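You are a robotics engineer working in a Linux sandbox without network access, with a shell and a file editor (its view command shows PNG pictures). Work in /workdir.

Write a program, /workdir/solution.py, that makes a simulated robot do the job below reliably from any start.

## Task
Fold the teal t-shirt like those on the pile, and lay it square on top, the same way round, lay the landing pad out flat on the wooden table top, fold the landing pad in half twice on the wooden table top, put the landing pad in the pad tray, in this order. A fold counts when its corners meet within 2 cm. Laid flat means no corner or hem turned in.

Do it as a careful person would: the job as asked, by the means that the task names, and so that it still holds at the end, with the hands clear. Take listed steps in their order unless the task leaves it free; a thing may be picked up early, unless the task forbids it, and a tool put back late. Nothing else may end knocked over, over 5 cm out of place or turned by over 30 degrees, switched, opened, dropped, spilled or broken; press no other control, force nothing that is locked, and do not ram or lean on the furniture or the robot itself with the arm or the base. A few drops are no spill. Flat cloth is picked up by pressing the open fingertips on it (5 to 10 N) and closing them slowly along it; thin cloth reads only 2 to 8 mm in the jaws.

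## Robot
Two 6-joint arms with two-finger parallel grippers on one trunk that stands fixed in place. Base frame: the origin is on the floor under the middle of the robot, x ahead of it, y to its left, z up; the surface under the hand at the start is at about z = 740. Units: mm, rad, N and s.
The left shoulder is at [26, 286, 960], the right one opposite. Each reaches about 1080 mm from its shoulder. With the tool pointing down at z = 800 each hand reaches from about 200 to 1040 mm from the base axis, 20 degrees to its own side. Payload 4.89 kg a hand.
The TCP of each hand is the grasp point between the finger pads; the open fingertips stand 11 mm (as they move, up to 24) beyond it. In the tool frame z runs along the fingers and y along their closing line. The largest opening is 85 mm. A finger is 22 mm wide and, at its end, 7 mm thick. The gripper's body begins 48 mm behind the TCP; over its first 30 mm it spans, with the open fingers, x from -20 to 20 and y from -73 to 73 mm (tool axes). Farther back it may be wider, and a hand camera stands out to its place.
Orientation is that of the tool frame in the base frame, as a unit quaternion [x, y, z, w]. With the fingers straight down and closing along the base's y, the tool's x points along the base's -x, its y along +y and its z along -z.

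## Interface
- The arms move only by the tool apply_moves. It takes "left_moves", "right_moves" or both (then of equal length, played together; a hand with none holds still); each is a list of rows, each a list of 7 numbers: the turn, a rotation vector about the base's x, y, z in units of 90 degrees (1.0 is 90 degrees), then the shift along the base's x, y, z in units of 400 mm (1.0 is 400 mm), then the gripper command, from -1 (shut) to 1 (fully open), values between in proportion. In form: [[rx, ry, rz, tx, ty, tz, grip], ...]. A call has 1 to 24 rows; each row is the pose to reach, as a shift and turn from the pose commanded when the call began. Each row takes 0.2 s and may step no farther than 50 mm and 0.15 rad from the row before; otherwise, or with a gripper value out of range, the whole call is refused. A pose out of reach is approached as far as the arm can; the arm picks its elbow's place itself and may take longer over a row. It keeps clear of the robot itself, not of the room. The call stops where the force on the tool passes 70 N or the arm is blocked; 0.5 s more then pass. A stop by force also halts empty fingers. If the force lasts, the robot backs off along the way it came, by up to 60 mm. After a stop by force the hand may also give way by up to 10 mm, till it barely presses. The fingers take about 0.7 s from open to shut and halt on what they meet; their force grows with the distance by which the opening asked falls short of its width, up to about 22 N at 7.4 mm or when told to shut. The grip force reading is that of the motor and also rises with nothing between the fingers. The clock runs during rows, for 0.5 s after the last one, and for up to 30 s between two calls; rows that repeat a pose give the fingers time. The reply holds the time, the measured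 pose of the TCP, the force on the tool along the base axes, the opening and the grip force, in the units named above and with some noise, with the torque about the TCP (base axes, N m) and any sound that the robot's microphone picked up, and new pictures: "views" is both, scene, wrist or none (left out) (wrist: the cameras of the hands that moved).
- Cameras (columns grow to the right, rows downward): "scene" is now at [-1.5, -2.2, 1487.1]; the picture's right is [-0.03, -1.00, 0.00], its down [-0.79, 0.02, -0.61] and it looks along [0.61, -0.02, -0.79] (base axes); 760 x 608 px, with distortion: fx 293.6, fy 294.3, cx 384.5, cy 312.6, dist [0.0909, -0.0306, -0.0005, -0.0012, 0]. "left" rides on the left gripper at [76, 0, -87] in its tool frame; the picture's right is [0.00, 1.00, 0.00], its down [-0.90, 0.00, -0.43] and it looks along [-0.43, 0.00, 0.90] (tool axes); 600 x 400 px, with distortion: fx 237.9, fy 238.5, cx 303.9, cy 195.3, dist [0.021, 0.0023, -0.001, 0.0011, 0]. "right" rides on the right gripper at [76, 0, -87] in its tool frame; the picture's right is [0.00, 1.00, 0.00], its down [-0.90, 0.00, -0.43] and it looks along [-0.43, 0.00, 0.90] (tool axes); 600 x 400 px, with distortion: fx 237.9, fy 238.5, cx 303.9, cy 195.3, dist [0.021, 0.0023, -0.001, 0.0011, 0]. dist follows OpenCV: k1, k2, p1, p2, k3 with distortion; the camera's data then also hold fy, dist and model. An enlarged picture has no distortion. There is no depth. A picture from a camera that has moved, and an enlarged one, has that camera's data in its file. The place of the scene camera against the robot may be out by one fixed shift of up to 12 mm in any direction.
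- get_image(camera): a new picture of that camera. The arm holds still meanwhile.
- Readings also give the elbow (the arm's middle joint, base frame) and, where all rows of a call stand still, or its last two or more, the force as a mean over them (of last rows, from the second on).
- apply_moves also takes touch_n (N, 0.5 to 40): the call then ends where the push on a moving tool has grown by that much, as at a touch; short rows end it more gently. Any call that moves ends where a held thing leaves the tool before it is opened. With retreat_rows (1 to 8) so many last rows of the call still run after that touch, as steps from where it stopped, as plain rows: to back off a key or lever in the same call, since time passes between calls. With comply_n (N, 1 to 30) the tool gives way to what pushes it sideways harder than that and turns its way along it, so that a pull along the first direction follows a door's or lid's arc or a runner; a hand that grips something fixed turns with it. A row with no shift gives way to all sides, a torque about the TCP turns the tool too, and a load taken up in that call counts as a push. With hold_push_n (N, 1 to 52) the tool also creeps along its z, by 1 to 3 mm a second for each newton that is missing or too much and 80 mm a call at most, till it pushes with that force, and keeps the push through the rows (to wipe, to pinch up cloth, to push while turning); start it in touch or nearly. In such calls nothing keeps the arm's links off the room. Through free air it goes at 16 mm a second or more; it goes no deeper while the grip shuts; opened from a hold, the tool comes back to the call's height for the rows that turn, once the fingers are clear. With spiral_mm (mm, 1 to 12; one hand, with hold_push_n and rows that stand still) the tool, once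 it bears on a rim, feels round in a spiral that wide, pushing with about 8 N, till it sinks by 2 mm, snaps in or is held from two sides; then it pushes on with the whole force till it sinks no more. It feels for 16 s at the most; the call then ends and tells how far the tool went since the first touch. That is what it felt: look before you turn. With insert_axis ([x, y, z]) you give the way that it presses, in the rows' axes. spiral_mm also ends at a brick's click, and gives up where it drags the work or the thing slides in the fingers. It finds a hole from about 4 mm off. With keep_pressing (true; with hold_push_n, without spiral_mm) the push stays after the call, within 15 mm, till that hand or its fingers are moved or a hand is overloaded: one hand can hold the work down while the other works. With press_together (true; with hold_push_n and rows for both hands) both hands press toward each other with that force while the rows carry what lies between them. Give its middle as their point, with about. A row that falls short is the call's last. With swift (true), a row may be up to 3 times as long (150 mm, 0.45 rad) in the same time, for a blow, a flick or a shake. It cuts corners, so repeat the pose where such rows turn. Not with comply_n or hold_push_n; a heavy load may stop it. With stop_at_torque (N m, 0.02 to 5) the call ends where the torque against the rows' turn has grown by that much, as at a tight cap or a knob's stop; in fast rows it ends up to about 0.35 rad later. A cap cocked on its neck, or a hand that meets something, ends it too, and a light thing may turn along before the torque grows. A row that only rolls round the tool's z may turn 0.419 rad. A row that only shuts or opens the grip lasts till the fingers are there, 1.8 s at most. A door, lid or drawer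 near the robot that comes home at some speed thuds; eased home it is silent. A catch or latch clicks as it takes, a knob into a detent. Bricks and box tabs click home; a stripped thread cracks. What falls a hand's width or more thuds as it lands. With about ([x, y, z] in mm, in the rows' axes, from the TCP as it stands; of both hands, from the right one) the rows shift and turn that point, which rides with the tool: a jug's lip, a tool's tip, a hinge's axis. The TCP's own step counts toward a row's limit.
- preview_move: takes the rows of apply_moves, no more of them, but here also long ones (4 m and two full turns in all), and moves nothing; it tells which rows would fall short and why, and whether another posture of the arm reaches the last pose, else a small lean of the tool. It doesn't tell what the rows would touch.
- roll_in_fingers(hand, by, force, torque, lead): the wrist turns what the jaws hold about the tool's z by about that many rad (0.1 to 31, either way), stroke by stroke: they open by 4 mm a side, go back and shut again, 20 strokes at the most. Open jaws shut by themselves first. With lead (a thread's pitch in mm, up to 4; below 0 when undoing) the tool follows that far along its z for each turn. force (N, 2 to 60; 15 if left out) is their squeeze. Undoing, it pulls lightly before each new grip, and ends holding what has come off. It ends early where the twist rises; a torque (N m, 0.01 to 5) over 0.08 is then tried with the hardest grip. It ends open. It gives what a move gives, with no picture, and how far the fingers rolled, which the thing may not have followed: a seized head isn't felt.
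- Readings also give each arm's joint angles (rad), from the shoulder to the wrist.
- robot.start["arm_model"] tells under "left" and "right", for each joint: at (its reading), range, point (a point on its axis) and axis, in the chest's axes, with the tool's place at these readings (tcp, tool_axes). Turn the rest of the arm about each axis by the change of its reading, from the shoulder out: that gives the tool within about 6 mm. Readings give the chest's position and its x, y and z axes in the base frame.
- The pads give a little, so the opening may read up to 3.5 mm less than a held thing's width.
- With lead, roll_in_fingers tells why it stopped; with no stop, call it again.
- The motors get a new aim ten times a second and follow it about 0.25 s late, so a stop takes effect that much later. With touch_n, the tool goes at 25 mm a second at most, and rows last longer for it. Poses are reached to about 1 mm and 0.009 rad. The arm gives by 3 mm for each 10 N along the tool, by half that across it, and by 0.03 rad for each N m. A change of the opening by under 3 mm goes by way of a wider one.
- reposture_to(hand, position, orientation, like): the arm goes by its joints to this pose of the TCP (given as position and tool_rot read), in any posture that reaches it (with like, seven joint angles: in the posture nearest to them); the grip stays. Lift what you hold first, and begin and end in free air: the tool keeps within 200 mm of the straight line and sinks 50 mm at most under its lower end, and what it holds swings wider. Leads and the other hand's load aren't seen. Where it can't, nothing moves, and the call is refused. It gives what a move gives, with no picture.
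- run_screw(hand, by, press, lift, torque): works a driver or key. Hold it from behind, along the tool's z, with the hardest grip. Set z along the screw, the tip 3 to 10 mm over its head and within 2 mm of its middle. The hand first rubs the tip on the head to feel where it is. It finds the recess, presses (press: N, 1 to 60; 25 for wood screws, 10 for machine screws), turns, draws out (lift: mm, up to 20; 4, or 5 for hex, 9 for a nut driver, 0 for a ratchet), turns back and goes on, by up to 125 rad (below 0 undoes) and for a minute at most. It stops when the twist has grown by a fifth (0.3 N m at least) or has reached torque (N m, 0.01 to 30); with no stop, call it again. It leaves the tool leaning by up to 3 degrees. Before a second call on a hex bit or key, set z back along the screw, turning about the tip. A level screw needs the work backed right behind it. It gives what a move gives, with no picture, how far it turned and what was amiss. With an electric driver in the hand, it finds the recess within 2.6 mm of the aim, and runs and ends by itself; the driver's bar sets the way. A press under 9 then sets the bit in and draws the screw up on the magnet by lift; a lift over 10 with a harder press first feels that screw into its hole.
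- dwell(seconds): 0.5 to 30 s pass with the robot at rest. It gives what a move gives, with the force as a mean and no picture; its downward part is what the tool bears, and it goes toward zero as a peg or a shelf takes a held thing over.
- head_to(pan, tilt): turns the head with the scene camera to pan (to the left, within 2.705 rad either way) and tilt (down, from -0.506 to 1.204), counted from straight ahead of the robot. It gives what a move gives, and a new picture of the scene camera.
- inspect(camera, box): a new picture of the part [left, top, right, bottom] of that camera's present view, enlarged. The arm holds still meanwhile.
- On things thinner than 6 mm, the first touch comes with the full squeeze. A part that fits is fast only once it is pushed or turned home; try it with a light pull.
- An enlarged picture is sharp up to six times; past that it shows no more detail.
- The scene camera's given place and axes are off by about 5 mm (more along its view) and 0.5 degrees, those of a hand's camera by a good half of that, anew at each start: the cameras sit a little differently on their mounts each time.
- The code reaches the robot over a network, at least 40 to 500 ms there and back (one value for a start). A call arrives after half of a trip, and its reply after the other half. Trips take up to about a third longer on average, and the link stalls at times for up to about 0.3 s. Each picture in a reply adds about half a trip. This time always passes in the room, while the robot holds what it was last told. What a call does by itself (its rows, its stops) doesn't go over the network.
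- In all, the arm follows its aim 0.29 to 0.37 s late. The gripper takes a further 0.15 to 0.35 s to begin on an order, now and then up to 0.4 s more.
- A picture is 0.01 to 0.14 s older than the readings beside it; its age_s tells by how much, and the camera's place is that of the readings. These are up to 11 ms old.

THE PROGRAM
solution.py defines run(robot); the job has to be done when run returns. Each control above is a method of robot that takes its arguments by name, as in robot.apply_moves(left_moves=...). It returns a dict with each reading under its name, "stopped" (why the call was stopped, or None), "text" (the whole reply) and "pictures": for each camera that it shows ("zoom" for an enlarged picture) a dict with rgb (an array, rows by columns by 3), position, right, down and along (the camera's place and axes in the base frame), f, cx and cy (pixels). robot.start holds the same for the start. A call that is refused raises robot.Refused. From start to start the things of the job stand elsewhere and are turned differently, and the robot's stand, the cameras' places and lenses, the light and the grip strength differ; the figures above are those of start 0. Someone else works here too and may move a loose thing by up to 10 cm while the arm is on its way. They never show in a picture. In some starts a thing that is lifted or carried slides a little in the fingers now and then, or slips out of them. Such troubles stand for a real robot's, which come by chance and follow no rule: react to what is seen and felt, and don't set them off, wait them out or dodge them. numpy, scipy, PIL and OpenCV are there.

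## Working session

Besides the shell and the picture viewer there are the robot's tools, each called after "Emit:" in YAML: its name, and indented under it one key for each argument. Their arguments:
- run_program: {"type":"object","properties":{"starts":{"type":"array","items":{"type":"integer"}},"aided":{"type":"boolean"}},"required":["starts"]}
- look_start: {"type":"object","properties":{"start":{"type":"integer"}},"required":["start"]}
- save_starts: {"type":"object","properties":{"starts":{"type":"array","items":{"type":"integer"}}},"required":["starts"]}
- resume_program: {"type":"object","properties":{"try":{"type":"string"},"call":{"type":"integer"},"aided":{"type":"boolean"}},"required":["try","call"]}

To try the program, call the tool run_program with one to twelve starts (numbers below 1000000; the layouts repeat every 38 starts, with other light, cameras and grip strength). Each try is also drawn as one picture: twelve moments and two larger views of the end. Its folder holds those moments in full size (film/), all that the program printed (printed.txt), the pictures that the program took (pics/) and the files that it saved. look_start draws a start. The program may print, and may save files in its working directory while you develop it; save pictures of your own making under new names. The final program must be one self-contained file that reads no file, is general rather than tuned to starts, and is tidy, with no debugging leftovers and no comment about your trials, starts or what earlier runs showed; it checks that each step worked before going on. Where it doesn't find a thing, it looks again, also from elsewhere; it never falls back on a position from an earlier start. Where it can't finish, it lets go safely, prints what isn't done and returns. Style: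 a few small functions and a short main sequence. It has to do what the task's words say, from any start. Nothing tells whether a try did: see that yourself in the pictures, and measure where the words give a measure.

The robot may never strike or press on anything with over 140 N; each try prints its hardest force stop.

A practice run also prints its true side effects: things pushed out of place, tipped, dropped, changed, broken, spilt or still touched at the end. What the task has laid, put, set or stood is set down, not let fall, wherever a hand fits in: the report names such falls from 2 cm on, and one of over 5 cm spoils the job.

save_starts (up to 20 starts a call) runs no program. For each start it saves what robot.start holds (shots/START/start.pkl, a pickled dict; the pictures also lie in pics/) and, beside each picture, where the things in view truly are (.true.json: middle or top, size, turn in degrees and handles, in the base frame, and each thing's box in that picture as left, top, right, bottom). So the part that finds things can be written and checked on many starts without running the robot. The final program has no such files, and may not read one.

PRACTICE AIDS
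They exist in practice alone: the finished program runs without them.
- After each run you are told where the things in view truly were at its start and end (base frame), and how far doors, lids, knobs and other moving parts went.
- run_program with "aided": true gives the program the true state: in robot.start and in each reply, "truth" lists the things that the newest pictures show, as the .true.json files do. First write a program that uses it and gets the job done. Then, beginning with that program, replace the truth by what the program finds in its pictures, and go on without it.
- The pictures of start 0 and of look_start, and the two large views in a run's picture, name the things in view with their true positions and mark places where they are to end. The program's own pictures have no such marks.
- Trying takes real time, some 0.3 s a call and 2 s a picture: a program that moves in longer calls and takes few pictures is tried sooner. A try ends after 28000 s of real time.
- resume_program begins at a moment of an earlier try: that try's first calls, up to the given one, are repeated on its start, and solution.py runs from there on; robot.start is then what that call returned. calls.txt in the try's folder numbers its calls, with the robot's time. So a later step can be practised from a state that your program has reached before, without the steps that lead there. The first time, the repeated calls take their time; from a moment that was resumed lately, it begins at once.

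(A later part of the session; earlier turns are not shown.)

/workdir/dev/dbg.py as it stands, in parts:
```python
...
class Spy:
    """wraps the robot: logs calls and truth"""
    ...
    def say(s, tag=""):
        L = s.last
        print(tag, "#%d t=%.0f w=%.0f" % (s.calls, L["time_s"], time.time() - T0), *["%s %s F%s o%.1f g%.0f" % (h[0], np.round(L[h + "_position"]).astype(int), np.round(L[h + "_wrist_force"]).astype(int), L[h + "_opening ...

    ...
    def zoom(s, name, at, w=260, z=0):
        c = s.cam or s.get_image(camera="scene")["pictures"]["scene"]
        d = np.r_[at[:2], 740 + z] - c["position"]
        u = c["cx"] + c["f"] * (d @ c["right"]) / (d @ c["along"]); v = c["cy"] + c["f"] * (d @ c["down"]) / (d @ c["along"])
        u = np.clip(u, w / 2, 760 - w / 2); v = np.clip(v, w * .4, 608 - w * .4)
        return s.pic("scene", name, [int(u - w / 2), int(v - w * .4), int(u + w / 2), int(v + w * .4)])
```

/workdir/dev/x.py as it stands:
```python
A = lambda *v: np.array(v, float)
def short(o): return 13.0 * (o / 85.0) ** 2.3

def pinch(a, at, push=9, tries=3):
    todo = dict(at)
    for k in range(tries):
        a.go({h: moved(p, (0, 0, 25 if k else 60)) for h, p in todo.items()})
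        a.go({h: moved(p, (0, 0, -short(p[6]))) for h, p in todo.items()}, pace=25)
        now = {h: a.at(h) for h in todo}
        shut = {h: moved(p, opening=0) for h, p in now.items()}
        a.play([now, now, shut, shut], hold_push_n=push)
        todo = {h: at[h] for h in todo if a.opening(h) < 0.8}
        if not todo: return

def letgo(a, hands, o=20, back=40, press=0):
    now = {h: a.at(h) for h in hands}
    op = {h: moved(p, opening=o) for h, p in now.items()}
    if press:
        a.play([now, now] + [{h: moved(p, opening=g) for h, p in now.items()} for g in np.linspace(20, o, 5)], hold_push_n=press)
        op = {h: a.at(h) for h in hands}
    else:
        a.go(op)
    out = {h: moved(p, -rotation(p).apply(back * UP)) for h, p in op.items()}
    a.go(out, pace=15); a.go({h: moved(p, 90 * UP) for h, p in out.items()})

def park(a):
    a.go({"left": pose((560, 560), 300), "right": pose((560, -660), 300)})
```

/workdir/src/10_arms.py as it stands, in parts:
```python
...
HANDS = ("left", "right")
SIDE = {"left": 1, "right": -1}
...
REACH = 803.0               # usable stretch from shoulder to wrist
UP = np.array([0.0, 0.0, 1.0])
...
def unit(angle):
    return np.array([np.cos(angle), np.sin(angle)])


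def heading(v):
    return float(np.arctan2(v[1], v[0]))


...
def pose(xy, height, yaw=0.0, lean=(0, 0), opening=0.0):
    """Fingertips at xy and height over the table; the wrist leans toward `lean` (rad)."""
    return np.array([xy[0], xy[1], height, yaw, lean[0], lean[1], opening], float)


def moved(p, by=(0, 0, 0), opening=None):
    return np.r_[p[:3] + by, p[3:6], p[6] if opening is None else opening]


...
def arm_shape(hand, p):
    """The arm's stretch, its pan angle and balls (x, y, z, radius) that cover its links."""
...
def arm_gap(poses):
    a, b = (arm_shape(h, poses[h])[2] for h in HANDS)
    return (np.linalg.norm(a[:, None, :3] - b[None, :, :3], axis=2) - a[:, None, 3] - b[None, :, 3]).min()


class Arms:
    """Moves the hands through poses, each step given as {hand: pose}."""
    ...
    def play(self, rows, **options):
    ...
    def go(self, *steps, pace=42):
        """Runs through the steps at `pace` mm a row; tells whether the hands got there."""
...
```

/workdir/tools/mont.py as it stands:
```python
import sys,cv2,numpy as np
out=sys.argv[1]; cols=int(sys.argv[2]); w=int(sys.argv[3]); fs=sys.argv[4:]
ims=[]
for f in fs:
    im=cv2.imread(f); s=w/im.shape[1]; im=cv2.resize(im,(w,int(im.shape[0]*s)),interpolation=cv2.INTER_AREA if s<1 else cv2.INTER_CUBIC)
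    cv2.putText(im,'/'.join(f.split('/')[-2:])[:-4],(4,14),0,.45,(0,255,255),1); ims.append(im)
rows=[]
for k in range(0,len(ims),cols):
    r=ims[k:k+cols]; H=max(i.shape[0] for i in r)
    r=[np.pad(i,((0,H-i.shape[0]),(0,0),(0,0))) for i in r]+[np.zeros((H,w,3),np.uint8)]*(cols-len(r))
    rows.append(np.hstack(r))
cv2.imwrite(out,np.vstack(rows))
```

```bash
cd /workdir; grep FOLD runs/010_*/log.txt | sed 's/runs.010_start//;s/.log.txt:FOLD//' | sort -k2,2n; grep -h RES runs/010_*/log.txt | tr -d '.' | tr -s ' ' | sort -k2,2n -k3,3n | cut -c5-; grep -h "!" runs/010_*/log.txt | cut -c1-150; python3 tools/mont.py my/m0.png 6 320 runs/010_start{266,380,304,418,532,646}/0[1-3]*.png
```

```text
228 0 -0.0 -0.0 [53. -5.] [41. 34.]
342 0 -0.6 -0.0 [52. -8.] [22. 36.]
456 0 -0.0 -1.5707963267948966 [ 55. -19.] [26. 43.]
570 0 -0.6 -1.5707963267948966 [ 65. -17.] [30. 26.]
266 1 -0.0 -0.0 [49. -6.] [35.  0.]
380 1 -0.6 -0.0 [47. -6.] [37. -1.]
494 1 -0.0 -1.5707963267948966 [45. -5.] [34.  0.]
608 1 -0.6 -1.5707963267948966 [48. -7.] [35.  0.]
304 2 -0.0 -0.0 [ 42. -10.] [-47.  26.]
418 2 -0.6 -0.0 [-26. -21.] [-37.  16.]
532 2 -0.0 -1.5707963267948966 [ 39. -14.] [37. 13.]
646 2 -0.6 -1.5707963267948966 [ 62. -12.] [37. 13.]
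0 0 L [ 1 54] 103 [ 39 -14] R [ 1 66] 41 [37 13]
0 0 L [34 59] 38 [53 -5] R [ 1 68] 56 [41 34]
0 1 L [ 1 75] 26 [ 52 -20] R [ 1 56] 46 [ 7 49]
0 2 L [ 1 55] 27 [ 64 -20] R [ 2 72] 26 [31 18]
0 2 L [33 64] 33 [45 -8] R [ 1 82] 39 [37 -4]
0 3 L [ 1 78] 21 [-10 -88] R [39 80] 38 [48 9]
0 3 L [46 85] 62 [28 -2] R [ 1 56] 37 [-26 3]
1 0 L [25 56] 31 [49 -6] R [ 1 69] 35 [35 0]
1 0 L [34 59] 61 [ 65 -17] R [ 1 70] 30 [30 26]
1 1 L [57 76] 36 [37 -3] R [ 1 61] 26 [25 -1]
1 2 L [57 53] 37 [-9 -2] R [ 1 46] 32 [-57 14]
1 3 L [35 81] 32 [56 -8] R [ 7 65] 66 [34 24]
1 3 L [41 76] 32 [36 -3] R [ 1 59] 33 [25 4]
2 0 L [ 9 77] 124 [ 42 -10] R [ 1 54] 27 [-47 26]
2 0 L [50 61] 31 [48 -7] R [ 1 59] 21 [35 0]
2 1 L [18 56] 32 [52 -9] R [35 80] 34 [40 11]
2 1 L [42 84] 38 [ 74 -25] R [ 1 86] 57 [42 31]
2 2 L [30 53] 35 [58 14] R [ 1 54] 40 [18 53]
2 3 L [34 74] 43 [58 -1] R [ 2 77] 31 [36 18]
2 3 L [34 90] 37 [ 42 -12] R [28 87] 43 [54 0]
3 0 L [ 8 53] 39 [ 62 -12] R [14 69] 35 [37 13]
3 0 L [47 98] 43 [52 -8] R [ 1 81] 52 [22 36]
3 1 L [40 78] 63 [ 73 -30] R [36 77] 39 [34 17]
3 1 L [41 74] 32 [ 38 -13] R [ 1 79] 27 [40 -1]
3 2 L [28 75] 32 [ 37 -10] R [44 85] 39 [31 -6]
3 3 L [53 27] 32 [-22 -5] R [43 66] 39 [-22 -2]
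4 0 L [ 1 50] 143 [47 -6] R [ 1 71] 107 [37 -1]
4 1 L [42 48] 38 [ 51 -10] R [ 1 52] 35 [-11 5]
4 1 L [56 65] 83 [ 42 -10] R [39 78] 61 [38 7]
4 2 L [ 1 27] 132 [ 60 -30] R [ 1 43] 16 [41 39]
4 3 L [60 37] 38 [ 44 -12] R [ 1 63] 19 [26 73]
5 0 L [ 4 57] 24 [-26 -21] R [ 1 67] 30 [-37 16]
5 1 L [ 2 20] 23 [62 0] R [ 2 67] 18 [26 17]
5 1 L [34 61] 137 [ 43 -22] R [ 1 42] 35 [43 26]
5 2 L [ 1 32] 36 [ 54 -10] R [ 2 45] 26 [49 4]
5 2 L [44 46] 59 [-25 -44] R [36 53] 25 [ 10 -50]
5 3 L [ 7 58] 24 [54 10] R [60 70] 60 [ 9 26]
6 0 L [ 1 35] 29 [ 55 -19] R [ 1 59] 23 [26 43]
6 1 L [1 4] 01 [44 -3] R [38 46] 104 [35 1]
6 2 L [ 2 75] 26 [ 24 -98] R [ 1 63] 24 [41 6]
6 2 L [42 44] 38 [30 -1] R [ 1 45] 43 [-18 8]
6 3 L [42 43] 126 [ 55 -23] R [ 1 51] 19 [40 53]
7 0 L [ 3 40] 25 [45 -5] R [ 1 52] 29 [34 0]
7 1 L [47 48] 37 [-8 -5] R [ 1 67] 21 [-58 26]
7 2 L [ 1 50] 18 [ 30 -16] R [49 48] 49 [37 26]
7 2 L [56 61] 32 [32 4] R [39 55] 27 [34 9]
7 3 L [37 71] 28 [ -1 -45] R [ 5 66] 22 [ 9 -49]
7 3 L [54 57] 31 [43 -6] R [ 1 52] 27 [ 50 -14]
   ! call 3 stopped in row 3 (right hand): the held thing left the tool; the commanded pose is now the measured one
   ! call 14 stopped in row 3 (right hand): the held thing left the tool; the commanded pose is now the measured one
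   ! call 37 stopped in row 3 (left hand): the held thing left the tool; the commanded pose is now the measured one
   ! call 25 stopped in row 3 (left hand): the held thing left the tool; the commanded pose is now the measured one
   ! call 34 stopped in row 3 (right hand): the held thing left the tool; the commanded pose is now the measured one
   ! call 14 left hand out of reach, approached as far as the arm can: row 1 (row 1: the arm can't take that pose from this posture; short by 0.0 mm a
   ! call 14 right hand out of reach, approached as far as the arm can: row 1 (row 1: the arm can't take that pose from this posture; short by 0.0 mm 
   ! call 21 stopped in row 3 (left hand): the held thing left the tool; the commanded pose is now the measured one
   ! call 3 stopped in row 3 (right hand): the held thing left the tool; the commanded pose is now the measured one
   ! call 44 stopped in row 3 (left hand): the held thing left the tool; the commanded pose is now the measured one
   ! call 14 left hand out of reach, approached as far as the arm can: row 1 (row 1: the arm can't take that pose from this posture; short by 0.0 mm a
   ! call 14 right hand out of reach, approached as far as the arm can: row 1 (row 1: the arm can't take that pose from this posture; short by 0.0 mm 
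```

View /workdir/my/m0.png

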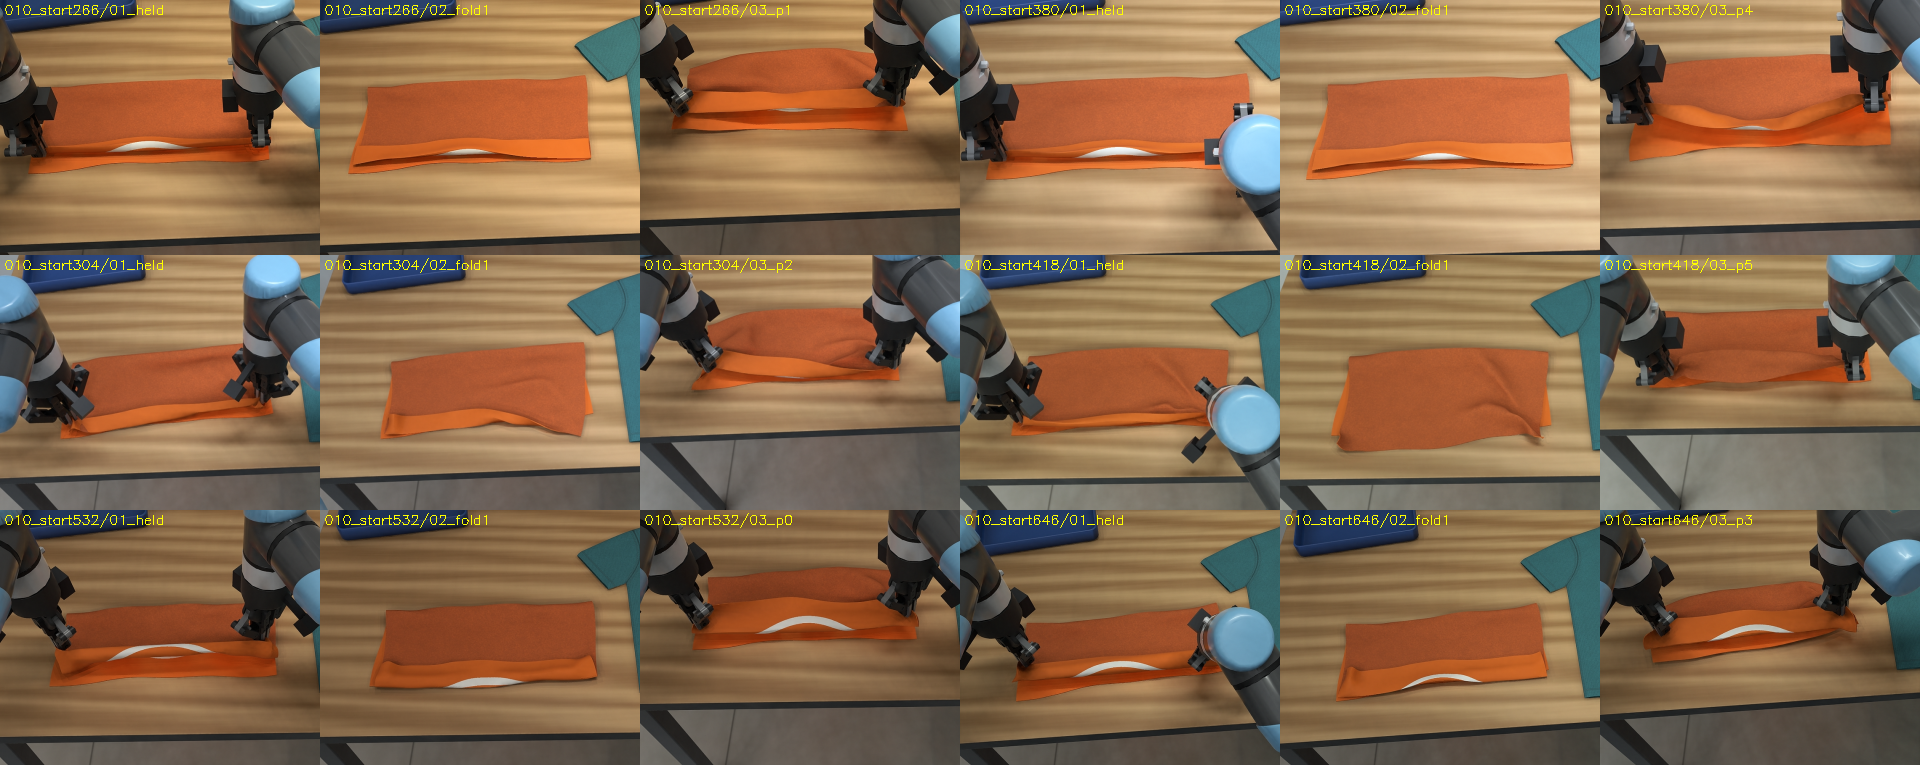

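```bash
cd /workdir && for k in 252 328 404 442 518 670; do grep -B30 "pic 01" runs/009_start$k/log.txt | grep "TRUE land" | tail -n +2 | cut -c14-; echo; done; python3 tools/mont.py my/m0.png 3 640 runs/009_start{328,518}/01*.png runs/010_start{418,570}/0[12]*.png
```

```text
 [[[302,431,741],[285,50,741],[613,26,748],[634,407,741]],None,757,0.91]
 [[[407,443,766],[385,69,786],[409,55,765],[414,436,764]],None,949,0.12]
 [[[437,440,743],[459,63,743],[438,52,741],[435,433,741]],None,770,0.51]

 [[[302,430,741],[285,50,741],[614,26,749],[632,407,741]],None,757,0.91]
 [[[408,442,765],[368,78,792],[401,58,763],[422,438,764]],None,949,0.12]
 [[[438,443,743],[462,61,743],[432,59,741],[440,440,741]],None,766,0.52]

 [[[302,435,741],[271,54,741],[604,20,748],[634,401,741]],None,759,0.93]
 [[[409,452,763],[398,72,748],[399,60,755],[420,441,762]],None,945,0.12]
 [[[439,454,743],[424,72,743],[431,61,741],[440,440,741]],None,763,0.52]

 [[[302,433,741],[277,51,741],[613,25,748],[633,406,741]],None,757,0.92]
 [[[407,444,764],[369,77,792],[401,60,759],[412,441,763]],None,947,0.12]
 [[[438,445,743],[462,63,743],[429,58,741],[440,440,741]],None,763,0.52]

 [[[302,432,741],[281,51,741],[608,23,748],[635,404,741]],None,757,0.91]
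 [[[405,441,764],[395,62,782],[410,54,765],[423,434,760]],None,947,0.11]
 [[[440,439,743],[470,57,743],[453,50,741],[439,432,741]],None,769,0.51]
 [[[440,437,743],[473,56,743],[457,49,741],[439,431,741]],None,769,0.51]

 [[[309,439,741],[272,58,741],[605,17,749],[644,397,741]],None,759,0.93]
 [[[417,449,769],[395,73,763],[398,57,763],[447,431,772]],None,946,0.12]
 [[[448,452,743],[434,70,743],[438,56,741],[455,437,741]],None,763,0.52]
 [[[447,448,743],[433,67,743],[438,54,741],[455,434,741]],None,767,0.51]
```

View /workdir/my/m0.png

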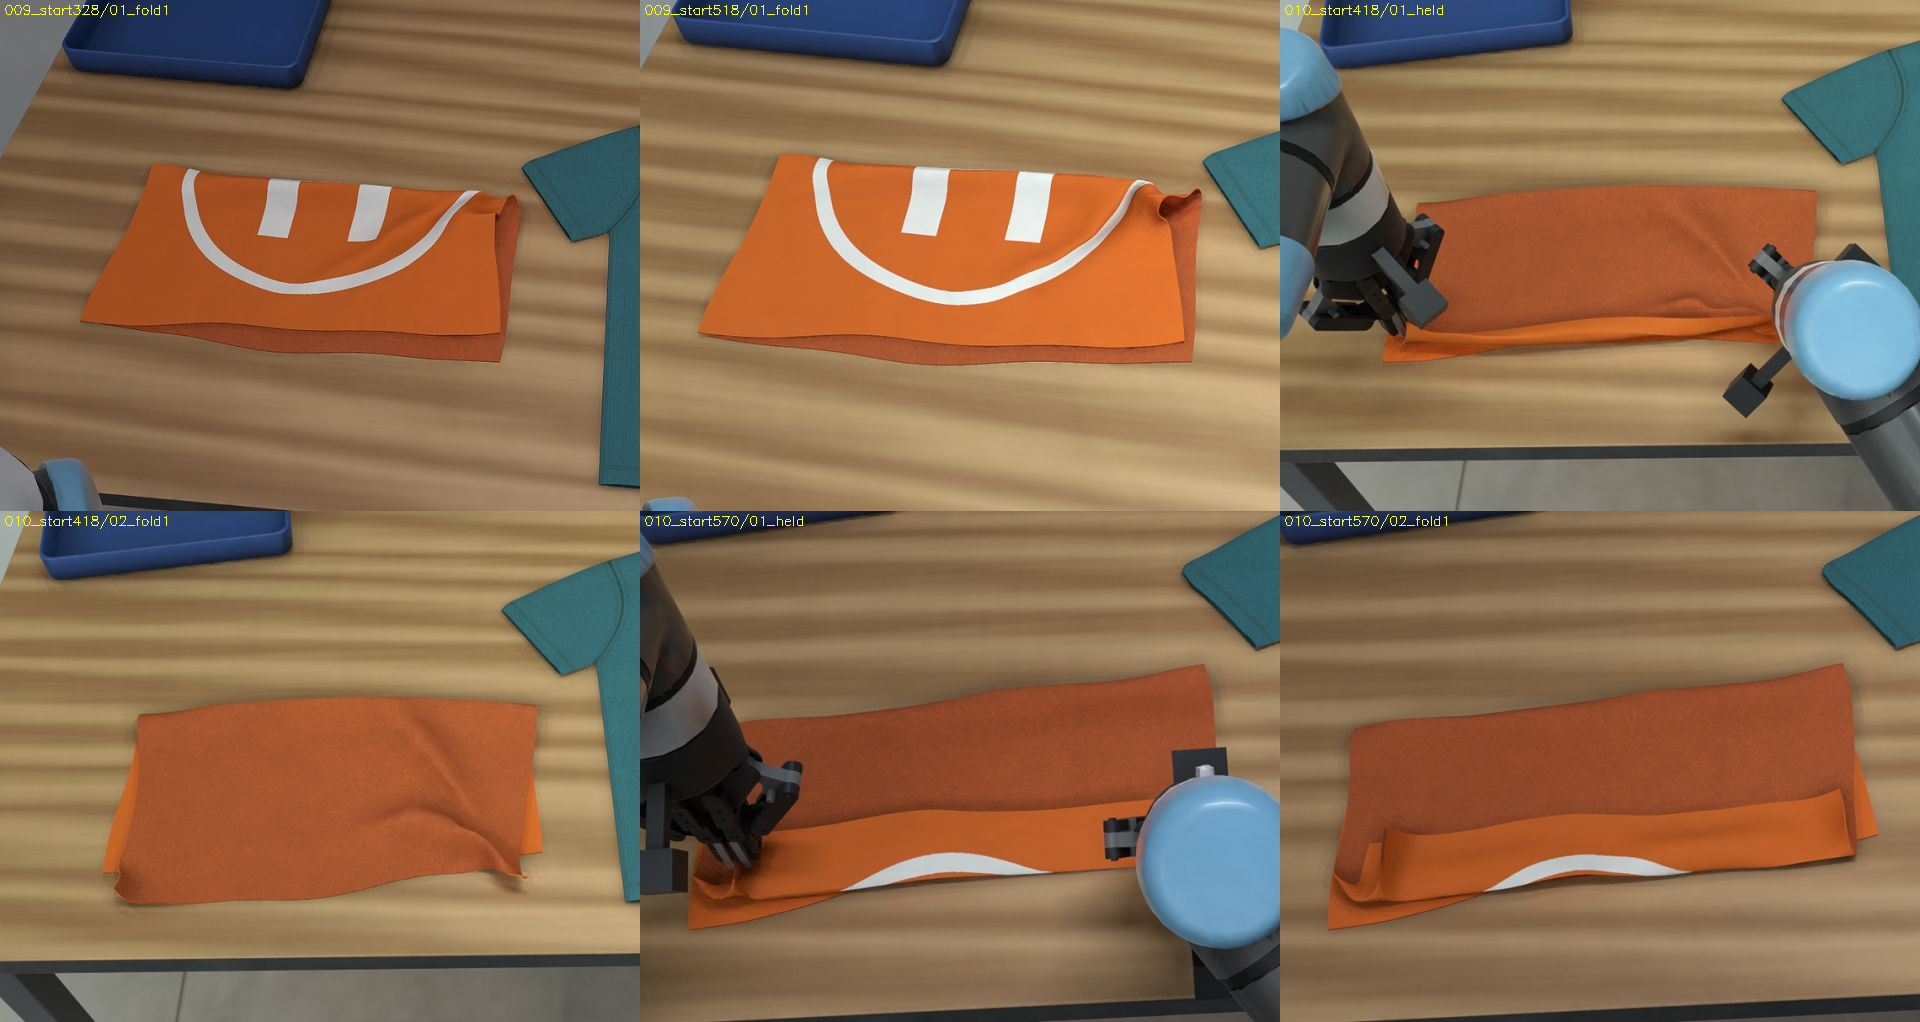

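```bash
cd /workdir && grep -h hold runs/010_start{304,418,532,646}/log.txt | awk '$2=="#10"||$2=="#13"||$2=="#16"'; cat > tools/feas.py <<'E'
exec(open('src/10_arms.py').read())
def ok(step):
    for h,p in step.items():
        s,pan,_=arm_shape(h,p)
        if s>REACH: return 'F'
        if s<170: return 'n'
        if abs(p[3]-pan)>3: return 'w'
    return '.' if len(step)<2 or arm_gap(step)>10 else 'x'
def two(c, th, w, z=5, t=0, out=0):
    U, V = unit(th), unit(th + np.pi / 2)
    return {h: pose(c + SIDE[h] * w * V, z, th - SIDE[h] * np.pi / 2, t * U+out*SIDE[h]*V) for h in HANDS}
if __name__=='__main__':
  ths=np.arange(-1.6,1.61,.2)
  for x in (450,550,650,750):
    for y in (100,-50,-200,-350):
        c=np.array([x,y],float)
        print(x,'%4d'%y,*[''.join(ok(two(c,th,w,5,t,out)) for th in ths) for w,t,out in((172,0,0),(172,.6,0),(172,-.6,0),(80,0,0),(80,0,.2),(80,.6,.2),(80,-.6,.2))])
E
python3 tools/feas.py
```

```text
   hold #10 t=27 w=54 l [691 294 765] F[0 0 5] o2.7 g4 r [756 -16 764] F[-1  0  5] o2.3 g34
   hold #10 t=28 w=50 l [689 293 765] F[2 0 5] o2.9 g5 r [757 -17 764] F[ 0 -1  6] o3.3 g6
   hold #10 t=27 w=53 l [692 294 764] F[0 1 6] o2.6 g24 r [756 -15 764] F[0 0 6] o2.4 g29
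   hold #10 t=27 w=48 l [688 297 765] F[2 1 5] o2.2 g40 r [754 -14 764] F[-1  0  6] o1.9 g7
450  100 ................. ...............nn w........nn...... xx..............x ................. ................. w................
450  -50 ................. ................. ................w x..............xx ................. ................. ................w
450 -200 .nnnn...........w FFFF............. ....nnnnnn...xwww ..............xxx ................w FFF.............. .....nnnnn.....ww
450 -350 FFnnn.........www FFFFFFF.........w .nnnnnnnn.xxwwwFF ............xxxww FFnnn..........ww FFFFFFF.........w ..nnnnnnnnxxwwwFF
550  100 ................. .............FFFF w................ xxx.............x ................. ..............FFF w................
550  -50 ................. FF............... ................w x..............xx ................. ................. ................w
550 -200 ................w FFFFFF........... ...............ww x............xxxw ................w FFFFFF........... ...............ww
550 -350 FFFF...........ww FFFFFFFF........w F..nnn.......wwFF FFFF........xxxww FFFF...........ww FFFFFFFFF.......w .............wFFF
650  100 ................F ..........FFFFFFF w................ xxx.............x ................. ..........FFFFFFF w................
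650  -50 ................. FFFFFF.......FFFF ................w xx.............xx ................. FFFFFF........... ................w
650 -200 FFF.............w FFFFFFFF......... ...............ww F............xxxw FFF.............w FFFFFFFF......... ...............ww
650 -350 FFFFFF.........ww FFFFFFFFFF......w FF............FFF FFFFFFFF....xxxFF FFFFFF.........ww FFFFFFFFFF......w FF...........FFFF
750  100 F............FFFF FFFFFFF.FFFFFFFFF w...............F xxx............FF .............FFFF FFFFFFF.FFFFFFFFF w................
750  -50 FFFF...........FF FFFFFFFF.FFFFFFFF F...............w xx............xxx FFF.............. FFFFFFFFFFFFFFFFF ................w
750 -200 FFFFFF..........w FFFFFFFFFFFFFFFFF FF.............wF FFFFFF.......xxxw FFFFFF..........w FFFFFFFFFFFFFFFF. FF.............FF
750 -350 FFFFFFFFF......wF FFFFFFFFFFFFFFF.w FFFF.........FFFF FFFFFFFFFFFFFFFFF FFFFFFFFFF....FFF FFFFFFFFFFFF....w FFFF........FFFFF
```

```bash
cd /workdir
cat >> dev/x.py <<'E'

def clear_shirt(a, T):
    pinch(a, {"right": pose(T + (-60, -40), 4, 0, opening=66)})
    a.go({"right": pose(T + (0, -150), 60)}, {"right": pose(T + (60, -200), 380)}, {"right": pose(T + (170, -420), 380)}, {"right": pose(T + (170, -440), 70)})
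    letgo(a, ["right"], 60)
E
cat > dev/e9.py <<'E'

def run(robot):
    s = Spy(robot); a = Arms(s); var = s.k // 38 - 6
    f1 = (0, 1, 2, 0, 1, 2, 0, 1, 2, 0, 1, 2)[var]; f2 = (0, 0, 2, 1, 0, 2, 2, 2, 1, 1, 2, 2)[var]; tv = (0, 1, 2, 2, 3, 3, 0, 1, 0, 1, 2, 0)[var]
    T = np.array(s.truth["wooden table top"]["top"][:2]); q = np.pi / 4
    C3 = lambda: np.array(s.truth["landing pad"]["own_corners"])
    C = lambda: C3()[:, :2]
    clear_shirt(a, T)
    def cor(c, th, e, u, w, z, o=0):
        U, V = unit(th), unit(th + 2 * q)
        return {h: pose(c + u * U + SIDE[h] * w * V, z, th - SIDE[h] * (2 + e) * q + (e > 0 and w > 120) * SIDE[h] * 4 * q, opening=o) for h in HANDS}
    def at(pts, th, e, w, z, o=0, d=15):
        P = cor(A(0, 0), th, e, 0, w, z, o)
        for h, p in zip(HANDS, pts): P[h][:2] = p - d * e * unit(th) - d * SIDE[h] * unit(th + 2 * q)
        return P
    def two(c, th, w, u, z, t=0, o=0, out=0):
        U, V = unit(th), unit(th + 2 * q)
        return {h: pose(c + u * U + SIDE[h] * w * V, z, th - SIDE[h] * 2 * q, t * U + out * SIDE[h] * V, o) for h in HANDS}
    def clay(m, th, e, w, target):
        # the held end is at e*190 from m; the pack ends between m-95 and m+95
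        K = lambda u, z: cor(m, th, e, e * u, w, z)
        a.go(K(170, 50)); s.say("lifted"); print("LIFT", C3()[:, 2] - 740)
        a.go(K(100, 250), K(130, 395), pace=35); s.say("hang")
        a.go(K(110, 365), K(-90, 175), pace=22); s.zoom("rev", m, 220, 60)
        P = at(target(), th, e, w, 9); U = e * unit(th)
        a.go(*[{h: moved(p, np.r_[-du * U, dz]) for h, p in P.items()} for du, dz in ((85, 112), (20, 34), (0, 0))], pace=18)
    c = C(); th = heading(c[3] - c[2]) - 2 * q; m = c.mean(0)
    pinch(a, at(c[[3, 2]], th, 1, 175, 0, 78), 6)
    m1, t1 = A(600, -80), .7
    a.go(cor(m, th, 1, 100, 173, 200), cor(m, th, 1, 60, 173, 400), cor(m1, t1, 1, -210, 173, 395)); s.say("hang")
    a.go(cor(m1, t1, 1, -190, 173, 365), cor(m1, t1, 1, 150, 173, 35), cor(m1, t1, 1, 175, 173, 6), pace=30)
    letgo(a, HANDS, 60); park(a); s.zoom("flat", m1, 260)
    c = C(); m1 = c.mean(0); t1 = heading(c[3] + c[2] - c[0] - c[1]); U = unit(t1); V = unit(t1 + 2 * q)
    if f1 < 2:
        P = two(m1, t1, 172, 0, 2, o=48)
        for h, ij in zip(HANDS, ([0, 3], [1, 2])): P[h][:2] = c[ij].mean(0) - SIDE[h] * 17 * V - 10 * f1 * U
        w = np.linalg.norm(P["left"][:2] - P["right"][:2]) / 2 + 1
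        pinch(a, P, 7)
        a.go(two(m1, t1, w, 0, 200), two(m1, t1, w, -110, 195), pace=30); s.say("hang")
        a.go(two(m1, t1, w, -105, 175), two(m1, t1, w, 80, 10, .6), pace=20)
        letgo(a, HANDS)
    else:
        pinch(a, at(c[[0, 1]], t1, -1, 175, 0, 78), 6)
        clay(m1, t1, -1, 174, lambda: C()[[3, 2]])
        letgo(a, HANDS, 60)
    park(a); s.zoom("fold1", m1, 220)
    c = C(); R = np.c_[U, V]; print("FOLD1", f1, (c[0] - c[3]) @ R, (c[1] - c[2]) @ R)
    P = at(c[[0, 1]], t1, -1, 175, 5, 0, 24)
    a.go({h: moved(p, 40 * UP) for h, p in P.items()}); a.go(P, pace=20)
    now = {h: a.at(h) for h in HANDS}; by = dict(zip(HANDS, c[[3, 2]] - c[[0, 1]] + (8 if f2 == 0 else 0) * U))
    a.play([now, now] + [{h: moved(p, np.r_[f * by[h], 0]) for h, p in now.items()} for f in (.25, .5, .75, 1)], hold_push_n=3)
    letgo(a, HANDS, 0); park(a); s.zoom("slid", m1, 220)
    c = C(); print("SLID", f2, (c[0] - c[3]) @ R, (c[1] - c[2]) @ R)
    t2 = heading(c[1] + c[2] - c[0] - c[3]); U = unit(t2); V = unit(t2 + 2 * q); m2 = c[[2, 3]].mean(0) + 94 * V
    if f2 < 2:
        if f2 == 0:
            P = two(m2 - 5 * V, t2, 80, 0, 4, o=56, out=.2); pinch(a, P, 7); w = 81
        else:
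            for v in (55, 0):
                pinch(a, {"left": two(m2, t2, v, 0, 4, o=60)["left"]}, 8); letgo(a, ["left"], 24)
            pinch(a, two(m2, t2, 72, 0, 4, o=50, out=.2), 8); w = 73
        a.go(two(m2, t2, w, 0, 200, out=.2), two(m2, t2, w, 110, 195, out=.2), pace=30); s.say("hang"); s.zoom("rev", m2 + 80 * U, 220, 60)
        a.go(two(m2, t2, w, 105, 175, out=.2), two(m2, t2, w, -80, 12, -.6, out=.2), pace=20)
        letgo(a, HANDS)
    else:
        e = c[[1, 2]].mean(0)
        pinch(a, at([e + 184 * V, e], t2, 1, 80, 0, 78), 6)
        clay(m2, t2, 1, 77, lambda: [C()[[0, 3]].mean(0) + 184 * V, C()[[0, 3]].mean(0)])
        letgo(a, HANDS, 50)
    park(a); s.zoom("fold2", m2, 150)
    c = C(); print("FOLD2", f2, ((c[:3] - c[3]) @ np.c_[U, V]).round().tolist())
    e = c.mean(0); m = e - 92 * U + 92 * V
    L = lambda *x, **k: {"left": pose(*x, **k)}
    d, r, o, turn, lean, z = [(4 * q, 72, 62, -2 * q, .12, 4), (4 * q, 72, 56, -4 * q, 0, 8), (3 * q, 105, 80, 0, 0, 0), (-q, 109, 80, 0, 0, 0)][tv]
    d += t2; d2 = (2 * q, 2 * q, q, q)[tv]
    pinch(a, L(m + r * unit(d), z, d + turn, lean * unit(d), o), 7)
    tr = A(*s.truth["pad tray"]["top"][:2])
    a.go(L(m + (r + 10) * unit(d), 50, d + turn), L(m + (r + 90) * unit((d + q) / 2), 50, q + turn), L(tr + r * unit(d2) + (-30, -290), 80, d2 + turn), L(tr + r * unit(d2) + (0, -110), 85, d2 + turn), pace=22); s.zoom("drag", tr - (0, 80), 160, 30)
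    print("DRAG", tv, (C3()[:3] - C3()[3]).tolist())
    a.go(L(tr + r * unit(d2) + (0, -10), 60, d2 + turn), L(tr + r * unit(d2) + (0, 8), 20, d2 + turn, (0, .5 * (tv == 0))), pace=15)
    letgo(a, ["left"], 34); park(a); s.zoom("end", tr, 110)
    print("END", tv, (C3()[:3] - C3()[3]).tolist())
E
cat src/10_arms.py dev/dbg.py dev/x.py dev/e9.py > solution.py; python3 -m py_compile solution.py
```

```text
(no output)
```

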